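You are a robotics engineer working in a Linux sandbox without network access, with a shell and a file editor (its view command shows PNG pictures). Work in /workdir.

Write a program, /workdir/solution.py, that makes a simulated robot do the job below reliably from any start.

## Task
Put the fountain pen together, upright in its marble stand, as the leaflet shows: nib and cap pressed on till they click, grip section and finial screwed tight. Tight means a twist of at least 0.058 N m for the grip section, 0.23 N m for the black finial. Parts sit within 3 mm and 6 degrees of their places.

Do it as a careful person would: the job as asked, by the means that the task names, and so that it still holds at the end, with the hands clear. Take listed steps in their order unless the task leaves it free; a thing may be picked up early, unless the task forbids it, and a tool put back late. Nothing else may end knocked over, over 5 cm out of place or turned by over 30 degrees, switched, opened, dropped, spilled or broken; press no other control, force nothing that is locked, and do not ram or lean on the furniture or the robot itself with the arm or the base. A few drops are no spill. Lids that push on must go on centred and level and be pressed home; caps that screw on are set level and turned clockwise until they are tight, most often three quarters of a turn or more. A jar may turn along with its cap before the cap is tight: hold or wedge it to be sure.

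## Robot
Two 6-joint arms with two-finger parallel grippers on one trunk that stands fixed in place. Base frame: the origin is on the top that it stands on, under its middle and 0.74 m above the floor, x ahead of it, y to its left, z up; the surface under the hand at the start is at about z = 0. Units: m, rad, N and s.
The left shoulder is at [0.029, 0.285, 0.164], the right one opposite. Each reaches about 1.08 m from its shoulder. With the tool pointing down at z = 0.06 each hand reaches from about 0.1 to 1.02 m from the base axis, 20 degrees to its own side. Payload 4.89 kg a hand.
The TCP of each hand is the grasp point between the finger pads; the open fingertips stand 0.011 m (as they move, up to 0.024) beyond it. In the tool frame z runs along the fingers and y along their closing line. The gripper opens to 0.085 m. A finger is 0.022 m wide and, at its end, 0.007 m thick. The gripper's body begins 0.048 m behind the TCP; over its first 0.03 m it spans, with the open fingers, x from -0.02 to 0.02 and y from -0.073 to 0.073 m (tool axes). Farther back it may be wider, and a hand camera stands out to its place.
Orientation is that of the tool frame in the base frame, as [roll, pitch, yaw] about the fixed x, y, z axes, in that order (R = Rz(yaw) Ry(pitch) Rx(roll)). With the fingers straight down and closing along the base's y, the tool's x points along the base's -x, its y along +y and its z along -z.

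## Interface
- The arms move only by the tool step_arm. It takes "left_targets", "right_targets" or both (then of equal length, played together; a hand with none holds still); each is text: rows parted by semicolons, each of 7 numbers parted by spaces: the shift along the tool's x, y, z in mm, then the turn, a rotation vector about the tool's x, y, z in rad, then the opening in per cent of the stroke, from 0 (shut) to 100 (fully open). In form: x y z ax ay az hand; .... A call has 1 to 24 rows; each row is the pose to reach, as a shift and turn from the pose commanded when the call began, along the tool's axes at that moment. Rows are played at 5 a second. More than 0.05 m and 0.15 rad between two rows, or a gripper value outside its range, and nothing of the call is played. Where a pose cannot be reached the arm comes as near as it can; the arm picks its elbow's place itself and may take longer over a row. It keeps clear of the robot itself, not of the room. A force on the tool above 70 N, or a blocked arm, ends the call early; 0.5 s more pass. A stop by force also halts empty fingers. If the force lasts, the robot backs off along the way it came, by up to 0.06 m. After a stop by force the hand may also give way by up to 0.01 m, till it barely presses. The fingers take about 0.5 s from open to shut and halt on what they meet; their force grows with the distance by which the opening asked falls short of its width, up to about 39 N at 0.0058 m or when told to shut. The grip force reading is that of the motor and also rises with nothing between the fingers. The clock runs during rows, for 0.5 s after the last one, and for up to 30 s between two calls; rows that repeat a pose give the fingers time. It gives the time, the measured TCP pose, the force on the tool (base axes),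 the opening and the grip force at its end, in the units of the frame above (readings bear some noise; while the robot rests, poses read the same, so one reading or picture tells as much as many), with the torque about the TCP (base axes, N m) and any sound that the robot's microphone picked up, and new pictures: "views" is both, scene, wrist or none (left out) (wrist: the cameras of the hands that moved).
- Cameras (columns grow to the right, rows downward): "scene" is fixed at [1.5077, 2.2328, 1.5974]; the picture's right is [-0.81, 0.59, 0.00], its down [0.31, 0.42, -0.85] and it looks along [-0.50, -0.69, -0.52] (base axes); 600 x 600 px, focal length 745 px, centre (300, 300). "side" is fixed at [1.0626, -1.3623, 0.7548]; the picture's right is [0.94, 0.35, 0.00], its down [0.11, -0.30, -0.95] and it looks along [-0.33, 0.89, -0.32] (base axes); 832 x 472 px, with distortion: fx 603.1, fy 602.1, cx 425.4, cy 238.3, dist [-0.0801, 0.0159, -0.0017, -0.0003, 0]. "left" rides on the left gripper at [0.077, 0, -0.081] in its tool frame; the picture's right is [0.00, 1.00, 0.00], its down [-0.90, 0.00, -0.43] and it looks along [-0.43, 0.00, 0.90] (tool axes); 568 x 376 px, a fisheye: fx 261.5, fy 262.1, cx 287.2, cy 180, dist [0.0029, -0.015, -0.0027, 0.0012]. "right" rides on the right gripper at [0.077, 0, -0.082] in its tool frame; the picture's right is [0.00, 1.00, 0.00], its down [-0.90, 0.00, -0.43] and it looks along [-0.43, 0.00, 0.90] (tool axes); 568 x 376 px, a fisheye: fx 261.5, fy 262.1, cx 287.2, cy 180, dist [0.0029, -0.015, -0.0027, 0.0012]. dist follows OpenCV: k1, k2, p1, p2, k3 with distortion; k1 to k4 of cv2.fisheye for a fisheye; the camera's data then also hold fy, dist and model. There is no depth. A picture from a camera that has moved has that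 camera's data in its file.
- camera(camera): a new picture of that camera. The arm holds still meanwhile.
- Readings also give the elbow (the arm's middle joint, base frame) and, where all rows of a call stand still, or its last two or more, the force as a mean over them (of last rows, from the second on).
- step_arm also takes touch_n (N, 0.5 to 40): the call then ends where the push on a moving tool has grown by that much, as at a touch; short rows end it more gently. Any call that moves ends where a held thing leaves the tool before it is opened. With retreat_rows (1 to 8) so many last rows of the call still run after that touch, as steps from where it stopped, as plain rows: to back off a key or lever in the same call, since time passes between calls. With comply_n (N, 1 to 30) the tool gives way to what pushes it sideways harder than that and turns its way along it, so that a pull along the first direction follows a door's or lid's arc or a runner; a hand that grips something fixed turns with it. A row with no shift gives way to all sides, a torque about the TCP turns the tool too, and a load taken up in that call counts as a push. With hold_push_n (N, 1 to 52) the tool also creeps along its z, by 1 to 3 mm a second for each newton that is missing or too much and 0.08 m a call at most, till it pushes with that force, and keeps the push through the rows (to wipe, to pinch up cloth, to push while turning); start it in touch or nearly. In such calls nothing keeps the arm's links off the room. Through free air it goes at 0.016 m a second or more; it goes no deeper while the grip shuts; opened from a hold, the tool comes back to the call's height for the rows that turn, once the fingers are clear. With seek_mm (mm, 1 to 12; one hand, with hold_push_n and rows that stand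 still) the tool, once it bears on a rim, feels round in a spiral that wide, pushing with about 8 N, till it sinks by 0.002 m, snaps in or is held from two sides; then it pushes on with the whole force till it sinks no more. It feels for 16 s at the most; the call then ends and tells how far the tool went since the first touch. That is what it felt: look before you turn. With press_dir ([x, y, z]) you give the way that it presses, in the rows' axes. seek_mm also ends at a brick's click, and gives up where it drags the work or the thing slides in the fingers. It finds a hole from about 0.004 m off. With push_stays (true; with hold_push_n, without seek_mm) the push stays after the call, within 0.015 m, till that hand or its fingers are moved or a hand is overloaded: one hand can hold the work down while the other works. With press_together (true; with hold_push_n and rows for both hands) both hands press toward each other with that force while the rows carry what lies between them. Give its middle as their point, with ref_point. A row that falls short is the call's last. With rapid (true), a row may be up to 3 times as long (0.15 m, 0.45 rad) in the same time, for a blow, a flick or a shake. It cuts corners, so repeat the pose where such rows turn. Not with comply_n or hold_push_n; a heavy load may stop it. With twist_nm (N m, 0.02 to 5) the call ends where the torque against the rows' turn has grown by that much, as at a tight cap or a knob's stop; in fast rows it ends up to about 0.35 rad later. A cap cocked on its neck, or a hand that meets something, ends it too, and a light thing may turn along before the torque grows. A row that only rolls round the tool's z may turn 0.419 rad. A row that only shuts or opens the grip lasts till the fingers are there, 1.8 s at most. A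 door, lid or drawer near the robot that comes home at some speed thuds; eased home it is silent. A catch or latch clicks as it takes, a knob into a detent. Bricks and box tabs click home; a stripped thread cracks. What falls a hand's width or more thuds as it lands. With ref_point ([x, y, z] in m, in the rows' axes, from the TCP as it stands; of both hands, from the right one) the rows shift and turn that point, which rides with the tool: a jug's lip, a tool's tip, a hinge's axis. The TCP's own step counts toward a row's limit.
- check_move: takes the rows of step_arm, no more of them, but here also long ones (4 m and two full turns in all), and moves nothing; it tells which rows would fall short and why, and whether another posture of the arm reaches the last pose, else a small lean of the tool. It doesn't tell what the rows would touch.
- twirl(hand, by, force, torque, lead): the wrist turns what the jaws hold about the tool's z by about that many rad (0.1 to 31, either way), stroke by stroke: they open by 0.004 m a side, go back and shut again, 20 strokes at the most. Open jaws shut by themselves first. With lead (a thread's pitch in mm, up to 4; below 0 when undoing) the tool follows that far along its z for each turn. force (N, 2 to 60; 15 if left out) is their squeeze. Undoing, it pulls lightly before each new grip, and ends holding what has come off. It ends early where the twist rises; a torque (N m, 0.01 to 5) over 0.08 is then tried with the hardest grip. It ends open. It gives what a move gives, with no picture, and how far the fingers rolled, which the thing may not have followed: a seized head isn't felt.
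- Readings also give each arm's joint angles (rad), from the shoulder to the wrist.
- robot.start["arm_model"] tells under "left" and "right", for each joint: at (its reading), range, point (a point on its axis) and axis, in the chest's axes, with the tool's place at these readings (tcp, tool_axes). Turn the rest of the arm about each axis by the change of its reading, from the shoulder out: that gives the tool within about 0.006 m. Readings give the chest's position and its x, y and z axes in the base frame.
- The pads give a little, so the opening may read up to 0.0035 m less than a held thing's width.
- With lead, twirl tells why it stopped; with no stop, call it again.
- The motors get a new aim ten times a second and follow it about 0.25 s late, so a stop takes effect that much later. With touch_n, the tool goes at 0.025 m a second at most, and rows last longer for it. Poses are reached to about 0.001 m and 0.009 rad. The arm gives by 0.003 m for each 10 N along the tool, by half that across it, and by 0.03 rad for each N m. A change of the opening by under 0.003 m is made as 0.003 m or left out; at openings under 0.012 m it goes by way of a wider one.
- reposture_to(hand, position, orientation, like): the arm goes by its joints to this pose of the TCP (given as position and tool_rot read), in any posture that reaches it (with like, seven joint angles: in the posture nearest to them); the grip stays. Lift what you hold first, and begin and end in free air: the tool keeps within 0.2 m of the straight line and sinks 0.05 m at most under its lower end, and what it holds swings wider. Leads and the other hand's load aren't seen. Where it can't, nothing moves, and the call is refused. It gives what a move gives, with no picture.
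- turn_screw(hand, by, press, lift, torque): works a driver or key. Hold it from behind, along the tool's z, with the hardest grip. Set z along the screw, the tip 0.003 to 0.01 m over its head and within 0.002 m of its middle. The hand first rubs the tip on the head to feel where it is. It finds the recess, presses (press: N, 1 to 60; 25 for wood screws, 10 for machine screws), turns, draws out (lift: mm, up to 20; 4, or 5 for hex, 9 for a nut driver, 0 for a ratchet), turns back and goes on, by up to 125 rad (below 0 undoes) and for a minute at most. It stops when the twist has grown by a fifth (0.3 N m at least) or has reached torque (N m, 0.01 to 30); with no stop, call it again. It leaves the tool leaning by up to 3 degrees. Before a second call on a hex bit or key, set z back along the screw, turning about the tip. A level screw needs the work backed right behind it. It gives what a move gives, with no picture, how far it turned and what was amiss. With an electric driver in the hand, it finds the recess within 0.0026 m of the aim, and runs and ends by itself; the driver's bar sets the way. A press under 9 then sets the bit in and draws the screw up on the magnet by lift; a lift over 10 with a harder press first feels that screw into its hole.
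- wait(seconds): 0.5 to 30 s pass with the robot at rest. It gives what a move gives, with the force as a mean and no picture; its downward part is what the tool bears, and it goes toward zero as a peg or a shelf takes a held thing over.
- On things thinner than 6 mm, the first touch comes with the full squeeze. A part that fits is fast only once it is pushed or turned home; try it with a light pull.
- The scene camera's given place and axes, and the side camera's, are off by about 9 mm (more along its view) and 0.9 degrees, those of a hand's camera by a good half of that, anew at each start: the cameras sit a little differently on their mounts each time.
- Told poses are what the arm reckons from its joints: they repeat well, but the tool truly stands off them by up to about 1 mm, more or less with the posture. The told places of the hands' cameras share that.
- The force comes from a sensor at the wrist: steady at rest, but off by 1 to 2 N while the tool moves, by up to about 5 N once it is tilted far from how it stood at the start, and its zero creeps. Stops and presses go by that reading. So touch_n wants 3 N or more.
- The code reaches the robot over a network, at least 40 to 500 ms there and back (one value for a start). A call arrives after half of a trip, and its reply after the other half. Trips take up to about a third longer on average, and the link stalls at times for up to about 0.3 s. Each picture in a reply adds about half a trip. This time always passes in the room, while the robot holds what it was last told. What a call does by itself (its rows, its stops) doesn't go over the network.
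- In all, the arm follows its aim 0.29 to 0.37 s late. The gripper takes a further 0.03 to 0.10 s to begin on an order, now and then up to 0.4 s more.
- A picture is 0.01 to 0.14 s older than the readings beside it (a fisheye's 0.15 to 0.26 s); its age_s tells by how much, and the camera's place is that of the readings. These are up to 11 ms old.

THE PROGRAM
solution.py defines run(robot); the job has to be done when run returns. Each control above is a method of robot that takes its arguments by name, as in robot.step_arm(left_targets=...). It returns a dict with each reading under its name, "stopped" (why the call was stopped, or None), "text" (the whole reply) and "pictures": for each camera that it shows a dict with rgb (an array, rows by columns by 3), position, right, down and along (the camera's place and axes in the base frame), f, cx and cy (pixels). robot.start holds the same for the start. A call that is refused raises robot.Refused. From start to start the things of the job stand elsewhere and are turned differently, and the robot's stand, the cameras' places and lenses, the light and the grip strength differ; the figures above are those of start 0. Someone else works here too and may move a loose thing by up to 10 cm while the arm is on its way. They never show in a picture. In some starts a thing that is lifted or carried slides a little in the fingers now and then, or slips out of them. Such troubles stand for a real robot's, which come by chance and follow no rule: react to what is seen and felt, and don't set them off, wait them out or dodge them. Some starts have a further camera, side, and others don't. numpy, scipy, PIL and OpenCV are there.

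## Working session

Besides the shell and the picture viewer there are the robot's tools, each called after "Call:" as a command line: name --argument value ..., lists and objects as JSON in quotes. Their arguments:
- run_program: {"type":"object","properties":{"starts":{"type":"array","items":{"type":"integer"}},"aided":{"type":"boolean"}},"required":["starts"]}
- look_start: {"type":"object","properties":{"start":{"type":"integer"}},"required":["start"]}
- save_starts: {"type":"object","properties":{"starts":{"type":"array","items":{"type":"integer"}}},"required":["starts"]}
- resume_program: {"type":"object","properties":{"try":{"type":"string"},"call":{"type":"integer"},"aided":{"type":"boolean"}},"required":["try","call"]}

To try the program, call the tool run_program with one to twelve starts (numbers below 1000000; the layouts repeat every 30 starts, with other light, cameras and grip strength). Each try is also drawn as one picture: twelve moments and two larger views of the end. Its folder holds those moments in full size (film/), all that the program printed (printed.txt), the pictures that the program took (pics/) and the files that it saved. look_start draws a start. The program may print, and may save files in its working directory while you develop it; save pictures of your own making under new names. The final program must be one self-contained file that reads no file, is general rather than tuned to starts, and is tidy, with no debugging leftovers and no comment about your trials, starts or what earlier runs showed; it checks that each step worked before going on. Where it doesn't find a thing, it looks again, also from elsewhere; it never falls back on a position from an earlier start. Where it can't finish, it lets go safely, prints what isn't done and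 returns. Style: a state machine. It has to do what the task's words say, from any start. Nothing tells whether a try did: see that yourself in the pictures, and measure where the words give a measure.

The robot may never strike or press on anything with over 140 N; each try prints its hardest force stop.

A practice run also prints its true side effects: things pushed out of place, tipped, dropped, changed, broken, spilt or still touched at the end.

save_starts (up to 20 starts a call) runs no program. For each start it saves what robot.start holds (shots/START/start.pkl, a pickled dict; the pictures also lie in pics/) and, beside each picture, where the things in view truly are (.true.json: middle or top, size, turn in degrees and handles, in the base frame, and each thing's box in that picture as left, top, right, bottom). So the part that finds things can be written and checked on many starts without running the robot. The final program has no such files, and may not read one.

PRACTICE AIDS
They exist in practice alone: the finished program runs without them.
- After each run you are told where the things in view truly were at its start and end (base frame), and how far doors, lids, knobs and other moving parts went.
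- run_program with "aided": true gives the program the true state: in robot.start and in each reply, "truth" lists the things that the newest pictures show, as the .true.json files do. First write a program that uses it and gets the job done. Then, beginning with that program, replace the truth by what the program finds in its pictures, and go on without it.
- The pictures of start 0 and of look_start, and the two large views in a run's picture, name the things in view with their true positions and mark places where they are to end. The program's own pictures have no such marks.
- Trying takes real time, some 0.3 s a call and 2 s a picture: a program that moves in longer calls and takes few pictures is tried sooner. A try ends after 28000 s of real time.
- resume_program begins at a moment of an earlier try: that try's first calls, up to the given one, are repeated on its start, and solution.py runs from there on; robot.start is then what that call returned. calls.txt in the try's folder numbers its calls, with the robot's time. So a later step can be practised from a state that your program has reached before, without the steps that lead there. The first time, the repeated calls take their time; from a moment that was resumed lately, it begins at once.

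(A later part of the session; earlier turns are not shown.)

```bash
cd /workdir && wc -l src/*.py && ls dev && cat solution.py | head -20 && nproc && free -g
```

```text
   117 src/s00_head.py
   143 src/s10_shape.py
   138 src/s20_things.py
   232 src/s30_view.py
   146 src/s40_arm.py
   117 src/s50_rig.py
   167 src/s60_plan.py
   276 src/s70_find.py
    51 src/s75_pen.py
   315 src/s80_grasp.py
   195 src/s85_work.py
   439 src/s90_job.py
  2336 total
__pycache__
a1.py
base.py
build.py
c1.py
c10.py
c11.py
c12.py
c13.py
c14.py
c15.py
c2.py
c3.py
c4.py
c5.py
c6.py
c7.py
c8.py
c9.py
drv.py
dry.py
e1.py
ed.py
exp.py
f1.py
g1.py
g2.py
g3.py
g4.py
g5.py
g6.py
g7.py
g8.py
h1.py
job.py
kin.py
ld.py
lg.sh
lib.py
mon.sh
moved.py
n1.py
n2.py
off.py
p1.py
p10.py
p11.py
p12.py
p2.py
p3.py
p4.py
p5.py
p6.py
p7.py
p8.py
p9.py
q1.py
q2.py
q3.py
q4.py
q5.py
q6.py
rel.py
sv.py
t1.py
t2.py
t3.py
tl.py
v1.py
v2.py
v3.py
v4.py
v5.py
v6.py
v7.py
vdev.py
view.py
yaws.py
exec(open('/workdir/dev/job.py').read())
def run(robot):
    D=pickle.load(open('/workdir/runs/032_start6/states.pkl','rb'))
    for k,v in D['start'].items(): robot.start.setdefault(k,v)
    j=Dev(robot); state,d=loads([b for t,n,b in D['states'] if n==209][0]); restore(j,d)
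    rig=j.rig; h=j.hand; T0=rig.tool(h)
    def show():
        t={t['name']:t for t in robot.camera(camera=OTHER[h])['truth']}
        if 'grip section' not in t: t.update({t['name']:t for t in robot.camera(camera=h)['truth']})
        return '%.0f:%.2f/%.0f/%.0f'%(spin_of(inv(T0)@rig.tool(h)),rig.torque(h)[2],(t['grip section']['yaw']-t['pen barrel']['yaw']+180)%360-180,t['pen barrel']['yaw'])
    print('start',show())
    print(j.roll(h,60,2.6,PITCH/6,twist_nm=0.16),show())
    def regrip(): rig.jaws(h,0.027); rig.jaws(h,0)
    regrip(); print('regrip',show())
    for step,n in((-3,13),(3,26)):
        out=[]
        for i in range(n):
            rig.rows(h,[turn(EZ,step)]); out.append(show())
        print(' '.join(out)); regrip()
2
               total        used        free      shared  buff/cache   available
Mem:               3           0           3           0           0           3
Swap:              0           0           0
```

```bash
cd /workdir && cat src/s00_head.py src/s10_shape.py src/s20_things.py
```

```text
import collections
import contextlib
import dataclasses
import enum
import functools
import itertools

import cv2
import numpy as np
from scipy.spatial.transform import Rotation

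MM = 0.001
EX, EY, EZ = np.eye(3)
HANDS = ("left", "right")
OTHER = {"left": "right", "right": "left"}
SIDE = {"left": 1, "right": -1}


# ---------------------------------------------------------------------------
# Poses, as 4 x 4 matrices
# ---------------------------------------------------------------------------

def unit(v):
    return v / np.linalg.norm(v, axis=-1, keepdims=True)


def rot(vector):
    return cv2.Rodrigues(np.array(vector, float))[0]


def rotvec(R):
    return Rotation.from_matrix(R[:3, :3]).as_rotvec()


def pose(p=(0, 0, 0), R=None):
    T = np.eye(4)
    T[:3, 3] = p
    if R is not None:
        T[:3, :3] = R
    return T


def turn(axis, degrees):
    return pose(R=rot(np.asarray(axis) * np.radians(degrees)))


def nudge(six):
    """The pose of a shift and a rotation vector."""
    return pose(six[:3], rot(six[3:]))


def planar(x, y, yaw):
    return nudge([x, y, 0, 0, 0, yaw])


def inv(T):
    return pose(-T[:3, :3].T @ T[:3, 3], T[:3, :3].T)


def apply(T, points):
    return np.asarray(points) @ T[:3, :3].T + T[:3, 3]


def shifted(T, by):
    return pose(by) @ T


def axes(z, x):
    """Axes with the given z, and with x as near as can be to the given one."""
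    z = unit(np.asarray(z, float))
    y = unit(np.cross(z, x))
    return np.column_stack([np.cross(y, z), y, z])


def heading(degrees):
    return np.array([np.cos(np.radians(degrees)), np.sin(np.radians(degrees)), 0.0])


def azimuth_of(vector):
    return np.degrees(np.arctan2(vector[1], vector[0]))


def spin_of(T):
    return azimuth_of(T[:3, 0])


def angle(a, b):
    return np.degrees(np.arctan2(np.linalg.norm(np.cross(a, b)), a @ b))


def ramp(value, zero, one):
    return np.clip((value - zero) / (one - zero), 0, 1)


def backed(T, by):
    return T @ pose(-by * EZ)


def aimed(azimuth, lean, spin=0.0):
    """Tool leaning from straight down toward an azimuth; at spin 0 its camera trails."""
    down = pose(R=np.diag([-1.0, 1.0, -1.0]))
    return turn(EZ, azimuth) @ turn(EY, -lean) @ down @ turn(EZ, spin)


def grid(*ranges):
    """All combinations of some values, one to a row."""
    return np.stack(np.meshgrid(*ranges, indexing="ij"), -1).reshape(-1, len(ranges))


def about(point, six):
    """A shift, and a turn about a point."""
    return pose(point) @ nudge(six) @ pose(-np.asarray(point))


def blend(A, B, t):
    """The pose a share t of the way from A to B."""
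    return pose(A[:3, 3] + t * (B[:3, 3] - A[:3, 3]), A[:3, :3] @ rot(t * rotvec(inv(A) @ B)))


# ---------------------------------------------------------------------------
# Shapes: turned profiles and boxes, each face with its material
# ---------------------------------------------------------------------------

VOID, MAT, GOLD, TEAL, BLACK, WOOD, BLUE, WHITE, PAD, DIM = range(10)
# Colours relative to the mat's.  Nothing is assumed about VOID; DIM faces give no edges.
COLOURS = np.array([[1, 1, 1], [1, 1, 1], [1.4, 1.0, 0.2], [0.15, 0.85, 0.7], [0.2, 0.18, 0.18],
                    [1.5, 1.05, 0.62], [0.2, 0.2, 0.7], [1.7, 1.5, 1.3], [0.2, 0.17, 0.15], [1, 1, 1]])
BOX_EDGES = [(axis, np.roll([0, a, b], axis)) for axis in range(3) for a in (-1, 1) for b in (-1, 1)]


class Shape:
    """profile: (radius, height, material up to the next point) about z.
    boxes: (x0, x1, y0, y1, z0, z1, material).  All in millimetres.
    extras: further (shape, pose) pairs; these poses may also squash.
    shell: only the half of the profile toward x is there, and it is dark inside."""

    def __init__(self, profile=(), boxes=(), extras=(), shell=False):
        self.shell = shell
        profile = np.array(profile, float).reshape(-1, 3)
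        boxes = np.array(boxes, float).reshape(-1, 7)
        self.rz = profile[:, :2] * MM
        self.ring_material = profile[:-1, 2].astype(int)
        self.low = np.minimum(boxes[:, 0:6:2], boxes[:, 1:6:2]) * MM
        self.high = np.maximum(boxes[:, 0:6:2], boxes[:, 1:6:2]) * MM
        self.box_material = boxes[:, 6].astype(int)
        self.extras = [(shape, T, np.linalg.inv(T)) for shape, T in extras]
        r, z = self.rz.T
        corners = np.vstack([np.c_[r, r, z], np.c_[-r, -r, z], self.low, self.high]
                            + [apply(T, shape.bounds) for shape, T in extras])
        self.bounds = np.array([corners.min(0), corners.max(0)])
        self.middle = self.bounds.mean(0)
        self.reach = np.linalg.norm(self.bounds[1] - self.middle)

    def drums(self):
        """(middle height, radius, half height) of drums that cover what is turned."""
        drums = [((z0 + z1) / 2, max(r0, r1), (z1 - z0) / 2) for (r0, z0), (r1, z1) in zip(self.rz, self.rz[1:]) if z1 > z0]
        return drums + [drum for shape, _, _ in self.extras for drum in shape.drums()]

    def boxes(self):
        return list(zip((self.low + self.high) / 2, (self.high - self.low) / 2))

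    def balls(self):
        """Bare points on the shape, for when it is carried."""
        points = [(r * np.cos(phi), r * np.sin(phi), z + end * half) for z, r, half in self.drums()
                  for end in (-1, 1) for phi in np.arange(6) * np.pi / 3]
        points += [middle + half * [1, side, end] for middle, half in self.boxes() for side in (-1, 1) for end in (-1, 0)]
        return np.c_[points, np.zeros(len(points))]

    def skin(self):
        """Points all over the shape, two millimetres apart or so."""
        points = [r * heading(phi) + z * EZ for a, b in zip(self.rz, self.rz[1:])
                  for r, z in np.linspace(a, b, int(np.linalg.norm(b - a) / 0.002) + 2) for phi in range(0, 360, 15)]
        points += [point for low, high in zip(self.low, self.high)
                   for point in grid(*[np.linspace(a, b, int((b - a) / 0.002) + 2) for a, b in zip(low, high)])]
        return np.vstack([points] + [apply(T, shape.skin()) for shape, T, _ in self.extras])

    def cast(self, eye, rays):
        """Distance to the first face that each ray meets, and that face's material."""
        hits, materials = [], []
        if len(self.rz):
            r0, z0 = self.rz[:-1].T
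            dr, dz = np.diff(self.rz, axis=0).T
            k = dz * r0 + dr * (eye[2] - z0)
            up = rays[:, 2:]
            a = dz ** 2 * (rays[:, :2] ** 2).sum(1, keepdims=True) - dr ** 2 * up ** 2
            b = dz ** 2 * (rays[:, :2] @ eye[:2])[:, None] - dr * up * k
            c = dz ** 2 * (eye[:2] @ eye[:2]) - k ** 2
            root = np.sqrt(np.maximum(b * b - a * c, 0))
            length = np.hypot(dr, dz)
            for sign in (-1, 1):
                t = (sign * root - b) / np.where(np.abs(a) < 1e-20, 1e-20, a)
                r = np.hypot(eye[0] + t * rays[:, :1], eye[1] + t * rays[:, 1:2]) - r0
                z = eye[2] + t * up - z0
                share = (r * dr + z * dz) / length ** 2
                on = (t > 0) & (share >= 0) & (share <= 1) & (np.abs(r * dz - z * dr) < 1e-6 * length)
                if self.shell:
                    on &= eye[0] + t * rays[:, :1] > 0
                hits.append(np.where(on, t, np.inf))
                materials.append(np.where(self.shell and sign > 0, BLACK, self.ring_material))
        if len(self.low):
            step = np.where(np.abs(rays) < 1e-12, 1e-12, rays)[:, None]
            t0, t1 = (self.low - eye) / step, (self.high - eye) / step
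            enter, leave = np.minimum(t0, t1).max(2), np.maximum(t0, t1).min(2)
            hits.append(np.where((enter < leave) & (enter > 0), enter, np.inf))
            materials.append(self.box_material)
        hits = np.hstack(hits)
        depth, material = hits.min(1), np.concatenate(materials)[hits.argmin(1)]
        for shape, _, into in self.extras:
            t, m = shape.cast(apply(into, eye), rays @ into[:3, :3].T)
            depth, material = np.minimum(t, depth), np.where(t < depth, m, material)
        return depth, material

    def outline(self, eye, gap):
        """Points about a gap apart on all rims, flanks and box edges, with their tangents."""
        points, tangents = [np.zeros((0, 3))], [np.zeros((0, 3))]

        def line(a, b):
            length = np.linalg.norm(b - a)
            n = min(int(length / gap + 0.5), 30)
            points.append(a + np.outer((np.arange(n) + 0.5) / max(n, 1), b - a))
            tangents.append(np.tile((b - a) / length, (n, 1)))

        for r, z in self.rz[self.rz[:, 0] > 0]:
            phi = np.linspace(0, 2 * np.pi, int(np.clip(2 * np.pi * r / gap, 8, 72)), endpoint=False)
            points.append(np.c_[r * np.cos(phi), r * np.sin(phi), np.full(len(phi), z)])
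            tangents.append(np.c_[-np.sin(phi), np.cos(phi), 0 * phi])
        for (r0, z0), (r1, z1) in zip(self.rz[:-1], self.rz[1:]):
            if z1 <= z0:
                continue
            cosine = (r0 + (r1 - r0) / (z1 - z0) * (eye[2] - z0)) / (np.hypot(*eye[:2]) + 1e-9)
            for sign in (-1, 1) if abs(cosine) < 1 else ():
                side = heading(np.degrees(np.arctan2(eye[1], eye[0]) + sign * np.arccos(cosine)))
                line(r0 * side + z0 * EZ, r1 * side + z1 * EZ)
            for side in (EY, -EY) if self.shell else ():
                line(r0 * side + z0 * EZ, r1 * side + z1 * EZ)
        for low, high, material in zip(self.low, self.high, self.box_material):
            for axis, signs in BOX_EDGES if material != DIM else ():
                start = np.where(signs > 0, high, low)
                line(start, np.where(np.arange(3) == axis, high, start))
        for shape, T, into in self.extras:
            more, directions = shape.outline(apply(into, eye), gap)
            points.append(apply(T, more))
            tangents.append(directions @ T[:3, :3].T)
        return np.vstack(points), np.vstack(tangents)


def trace(bodies, eye, rays):
    """Depth, material and index of the (shape, pose) body that each ray meets first."""
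    depth = np.full(len(rays), np.inf)
    material = np.full(len(rays), VOID)
    owner = np.full(len(rays), -1)
    for index, (shape, T) in enumerate(bodies):
        to_middle = apply(T, shape.middle) - eye
        near = np.flatnonzero(to_middle @ to_middle - (rays @ to_middle) ** 2 < shape.reach ** 2)
        if len(near):
            t, m = shape.cast(apply(inv(T), eye), rays[near] @ T[:3, :3])
            closer = t < depth[near]
            near = near[closer]
            depth[near], material[near], owner[near] = t[closer], m[closer], index
    return depth, material, owner


# ---------------------------------------------------------------------------
# The things.  Parts have z along the pen, from their lower end.  The board's
# frame lies on the mat under the stand's socket, with x toward its front.
# ---------------------------------------------------------------------------

def turned(*steps, bore=0.0, floor=0.0):
    """A profile from (radius, top, material) steps; a bore goes down to a floor, or through."""
    profile, z = [(bore if floor == 0 else 0, 0, steps[0][2])], 0
    for r, top, material in steps:
        profile += [(r, z, material), (r, top, material)]
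        z = top
    profile.append((bore, z, material))
    if bore:
        profile += [(bore, floor, material), (0, floor, material)] if floor else [(bore, 0, material)]
    return [point for point, following in zip(profile, profile[1:] + [()]) if point[:2] != following[:2]]


def peg(x, y, *steps):
    return Shape(turned(*[(*step, WOOD)[:3] for step in steps])), pose([x * MM, y * MM, 0])


def squashed(profile, scale, offset, shell=False):
    """A turned profile, flattened along x and set off the axis."""
    T = pose([offset * MM, 0, 0])
    T[0, 0] = scale
    return Shape(profile, shell=shell), T


MAT_TOP = 0.009
SHEET = Shape(boxes=[(-170, 190, -380, 380, -9, 0, MAT)])
MARBLE = Shape(boxes=[(-39.5, 39.5, -49.45, 49.45, 0, 22, WHITE)])
SOCKET = Shape([(11.9, 22, GOLD), (11.9, 51.8, GOLD), (8.4, 51.8, GOLD), (8.4, 26, GOLD), (0, 26, GOLD)])
PEGS = [peg(90, -120, (16, 25)), peg(90, -200, (11.6, 26)), peg(-10, -120, (8.5, 11.8), (8.4, 12, DIM), (5.5, 18, DIM)),
        peg(-10, -200, (11, 3), (3.5, 9)), peg(-10, 120, (6.9, 45), (2, 50)), peg(-10, 200, (6.9, 7), (2.5, 14)),
        peg(90, 120, (11, 3), (4.8, 15)), peg(90, 200, (13, 3), (6.7, 23))]
STAND = [(SOCKET, pose()), (MARBLE, pose())]
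MAT_BOX = pose([0.01, 0, -0.05]), (0.18, 0.38, 0.05)
# What the arms keep clear of besides: the top, the leaflet, its prop and the counter (pose, half sizes, margin).
SURROUNDINGS = [(pose([0, 0, -0.05 - MAT_TOP]), (0.8, 1.2, 0.05), 0.0),
                (pose([-0.168, 0, -MAT_TOP]) @ turn(EY, -30) @ pose([0, 0, 0.153]), (0.002, 0.21, 0.153), 0.002),
                (pose([-0.3625, 0, -MAT_TOP]) @ turn(EY, 15) @ pose([0.01, 0, 0.12]), (0.01, 0.125, 0.12), -0.004),
                (pose([-0.4, 0.93, 0.1]), (0.6, 0.3, 0.11), 0.015)]


@dataclasses.dataclass(eq=False)
class Part:
    """A part of the pen.  Lengths are given in millimetres; heights on the pen count from the mat."""

    name: str
    shape: Shape
    width: float            # between the jaws
    zone: tuple             # the stretch of its length that the pads may bear on
    lows: tuple             # the heights from which the pads may cover it; the first is for a hand from above
    leans: tuple            # angles between its axis and a tool that is to put it on
    entry: float            # the height of its foot where it first may touch the pen
    release: float          # the height of its foot where the hand lets go, if it doesn't touch sooner
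    seat: float             # the height of its foot in its place
    rests: list             # the ways in which it can lie about
    slants: tuple = ()      # further ways, across the mat's edge or against something
    holder: tuple = None    # where it stands at first, if it has such a place
    front: bool = False     # whether its x has to face the front
    pushes: tuple = ()      # for a click fit: the forces to try, one after the other
    thread: float = 0.0     # for a screw fit: the length of the thread,
    torques: tuple = ()     # and the twists to try for, down to the least that will do

    def __post_init__(self):
        for length in ("width", "zone", "lows", "entry", "release", "seat", "thread"):
            setattr(self, length, MM * np.array(getattr(self, length)))
        self.holder = None if self.holder is None else pose(np.array(self.holder) * MM)
        self.length, self.balls, self.skin = self.shape.bounds[1, 2], self.shape.balls(), self.shape.skin()

    def middle(self, T):
        return apply(T, self.shape.middle)

    def end_for_end(self, T):
        return T @ inverted(self.length / MM)


def lying(radius, roll=0.0, rise=0.0):
    return pose([0, 0, radius * MM * np.cos(np.radians(rise))]) @ turn(EY, 90 - rise) @ turn(EZ, roll)


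def inverted(length):
    return pose([0, 0, length * MM]) @ turn(EY, 180)


BARREL = Part(
    "barrel", Shape([(0, 0, TEAL), (7.3, 0, TEAL), (7.7, 1, TEAL), (7.7, 65.6, TEAL), (6.05, 65.6, GOLD),
                     (6.05, 77, GOLD), (5, 79, GOLD), (4.4, 79, GOLD), (4.4, 12, GOLD), (0, 12, GOLD)]),
    width=15.6, zone=(30, 65), lows=(48, 40), leans=(0, 15, 30, 45, 60, 75), entry=52, release=25.5, seat=26,
    rests=[lying(7.8), pose()], holder=(90, -120, 4))
CARTRIDGE = Part(
    "ink cartridge", Shape([(0, 0, BLUE), (3.45, 0, BLUE), (3.45, 65.3, WHITE), (2.4, 68, WHITE), (2.4, 73, WHITE),
                            (0, 73, WHITE)]),
    width=7, zone=(30, 65), lows=(57,), leans=(0, 15, 30, 45, 60, 90), entry=105, release=54, seat=38,
    rests=[lying(3.5)], holder=(90, -200, 4))
BAND = Part(
    "gold band", Shape(turned((9.55, 6, GOLD), bore=6.8)),
    width=19.4, zone=(0, 6), lows=(1.5, 0, -2), leans=(0, 15, 30, 45, 60), entry=111, release=93.5, seat=92,
    rests=[pose(), lying(9.7)], holder=(-10, -120, 12))
GRIP = Part(
    "grip section", Shape([(0, 0, BLACK), (7.45, 0, BLACK), (7.4, 8, BLACK), (6.95, 15, BLACK), (6.5, 22, BLACK),
                           (7.4, 26.7, BLACK), (7.1, 28, BLACK), (0, 28, BLACK)]),
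    width=14.8, zone=(0, 12), lows=(4, 1), leans=(0, 45, 60, 75, 90), entry=111, release=101.3, seat=98,
    rests=[lying(7.4), pose(), inverted(28)], thread=4, torques=(0.21, 0.16, 0.1))
NIB = Part(
    "gold nib", Shape([(0, 0, BLACK), (2.2, 0, BLACK), (2.8, 1, BLACK), (2.8, 9, BLACK), (4.9, 9, BLACK),
                       (4.9, 17.8, BLACK), (0, 17.8, BLACK)],
                      extras=[squashed([(3.45, 17.8, GOLD), (4.15, 25.8, GOLD), (2.05, 33, GOLD), (0.2, 38.7, GOLD)],
                                       0.83, 0.55, shell=True),
                              squashed([(2.8, 17.8, BLACK), (1.7, 31, BLACK), (0, 31, BLACK)], 1.0, -0.4)]),
    width=9.8, zone=(9, 17.8), lows=(9.5,), leans=(0, 45, 55, 90), entry=126, release=121.8, seat=117,
    rests=[lying(4.8, roll) for roll in (103, -103, 0, 180)], front=True, pushes=(13, 20, 28))
CAP = Part(
    "cap", Shape([(0, 0, TEAL), (9.5, 0, TEAL), (9.5, 63.7, TEAL), (2.9, 63.7, GOLD), (2.9, 74.5, GOLD),
                  (2.2, 76, GOLD), (0, 76, GOLD)]),
    width=19, zone=(10, 63), lows=(40, 25), leans=(0, 45, 60, 75, 90), entry=128, release=98.5, seat=98,
    rests=[lying(9.5), pose()], pushes=(22, 32, 44))
CLIP = Part(
    "pocket clip", Shape(turned((9.6, 4.7, GOLD), bore=3.8),
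                         boxes=[(9, 12.8, -2.4, 2.4, 1, 3.8, GOLD), (11.8, 12.9, -2.4, 2.4, -35, 1, GOLD),
                                (10.9, 13, -2.5, 2.5, -40, -35, GOLD)]),
    width=19.2, zone=(0, 4.7), lows=(1.2, -1.5), leans=(0, 45, 55, 70, 90), entry=174, release=167, seat=162,
    rests=[lying(9.6, 51), lying(9.6, -51), lying(9.6, 115, 17), lying(9.6, -115, 17), lying(9.6, 180, 27),
           inverted(4.7)],
    slants=[lying(9.6, side * roll, rise) for side in (1, -1) for roll, rise in ((55, 13), (85, -5), (110, 28), (135, 8), (165, 38))],
    front=True)
FINIAL = Part(
    "black finial", Shape([(0, 0, BLACK), (8.9, 0, BLACK), (8.9, 10.5, BLACK), (7.8, 13.4, BLACK),
                           (5.4, 16.2, BLACK), (2.5, 17.7, BLACK), (0, 18, BLACK)]),
    width=17.8, zone=(0, 10.5), lows=(3, 0), leans=(0, 15, 30, 45, 60, 75, 90), entry=174, release=172.4, seat=166.8,
    rests=[pose(), lying(8.9), inverted(18)], thread=6, torques=(0.33, 0.28, 0.25))
PARTS = [BARREL, CARTRIDGE, BAND, GRIP, NIB, CAP, CLIP, FINIAL]
# While a part is screwed on, the other hand holds this part, at one of these heights.
COUNTERHOLD = {GRIP: (BARREL, (0.073, 0.069)), FINIAL: (CAP, (0.11, 0.1085, 0.107))}
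PITCH = 1 * MM
```

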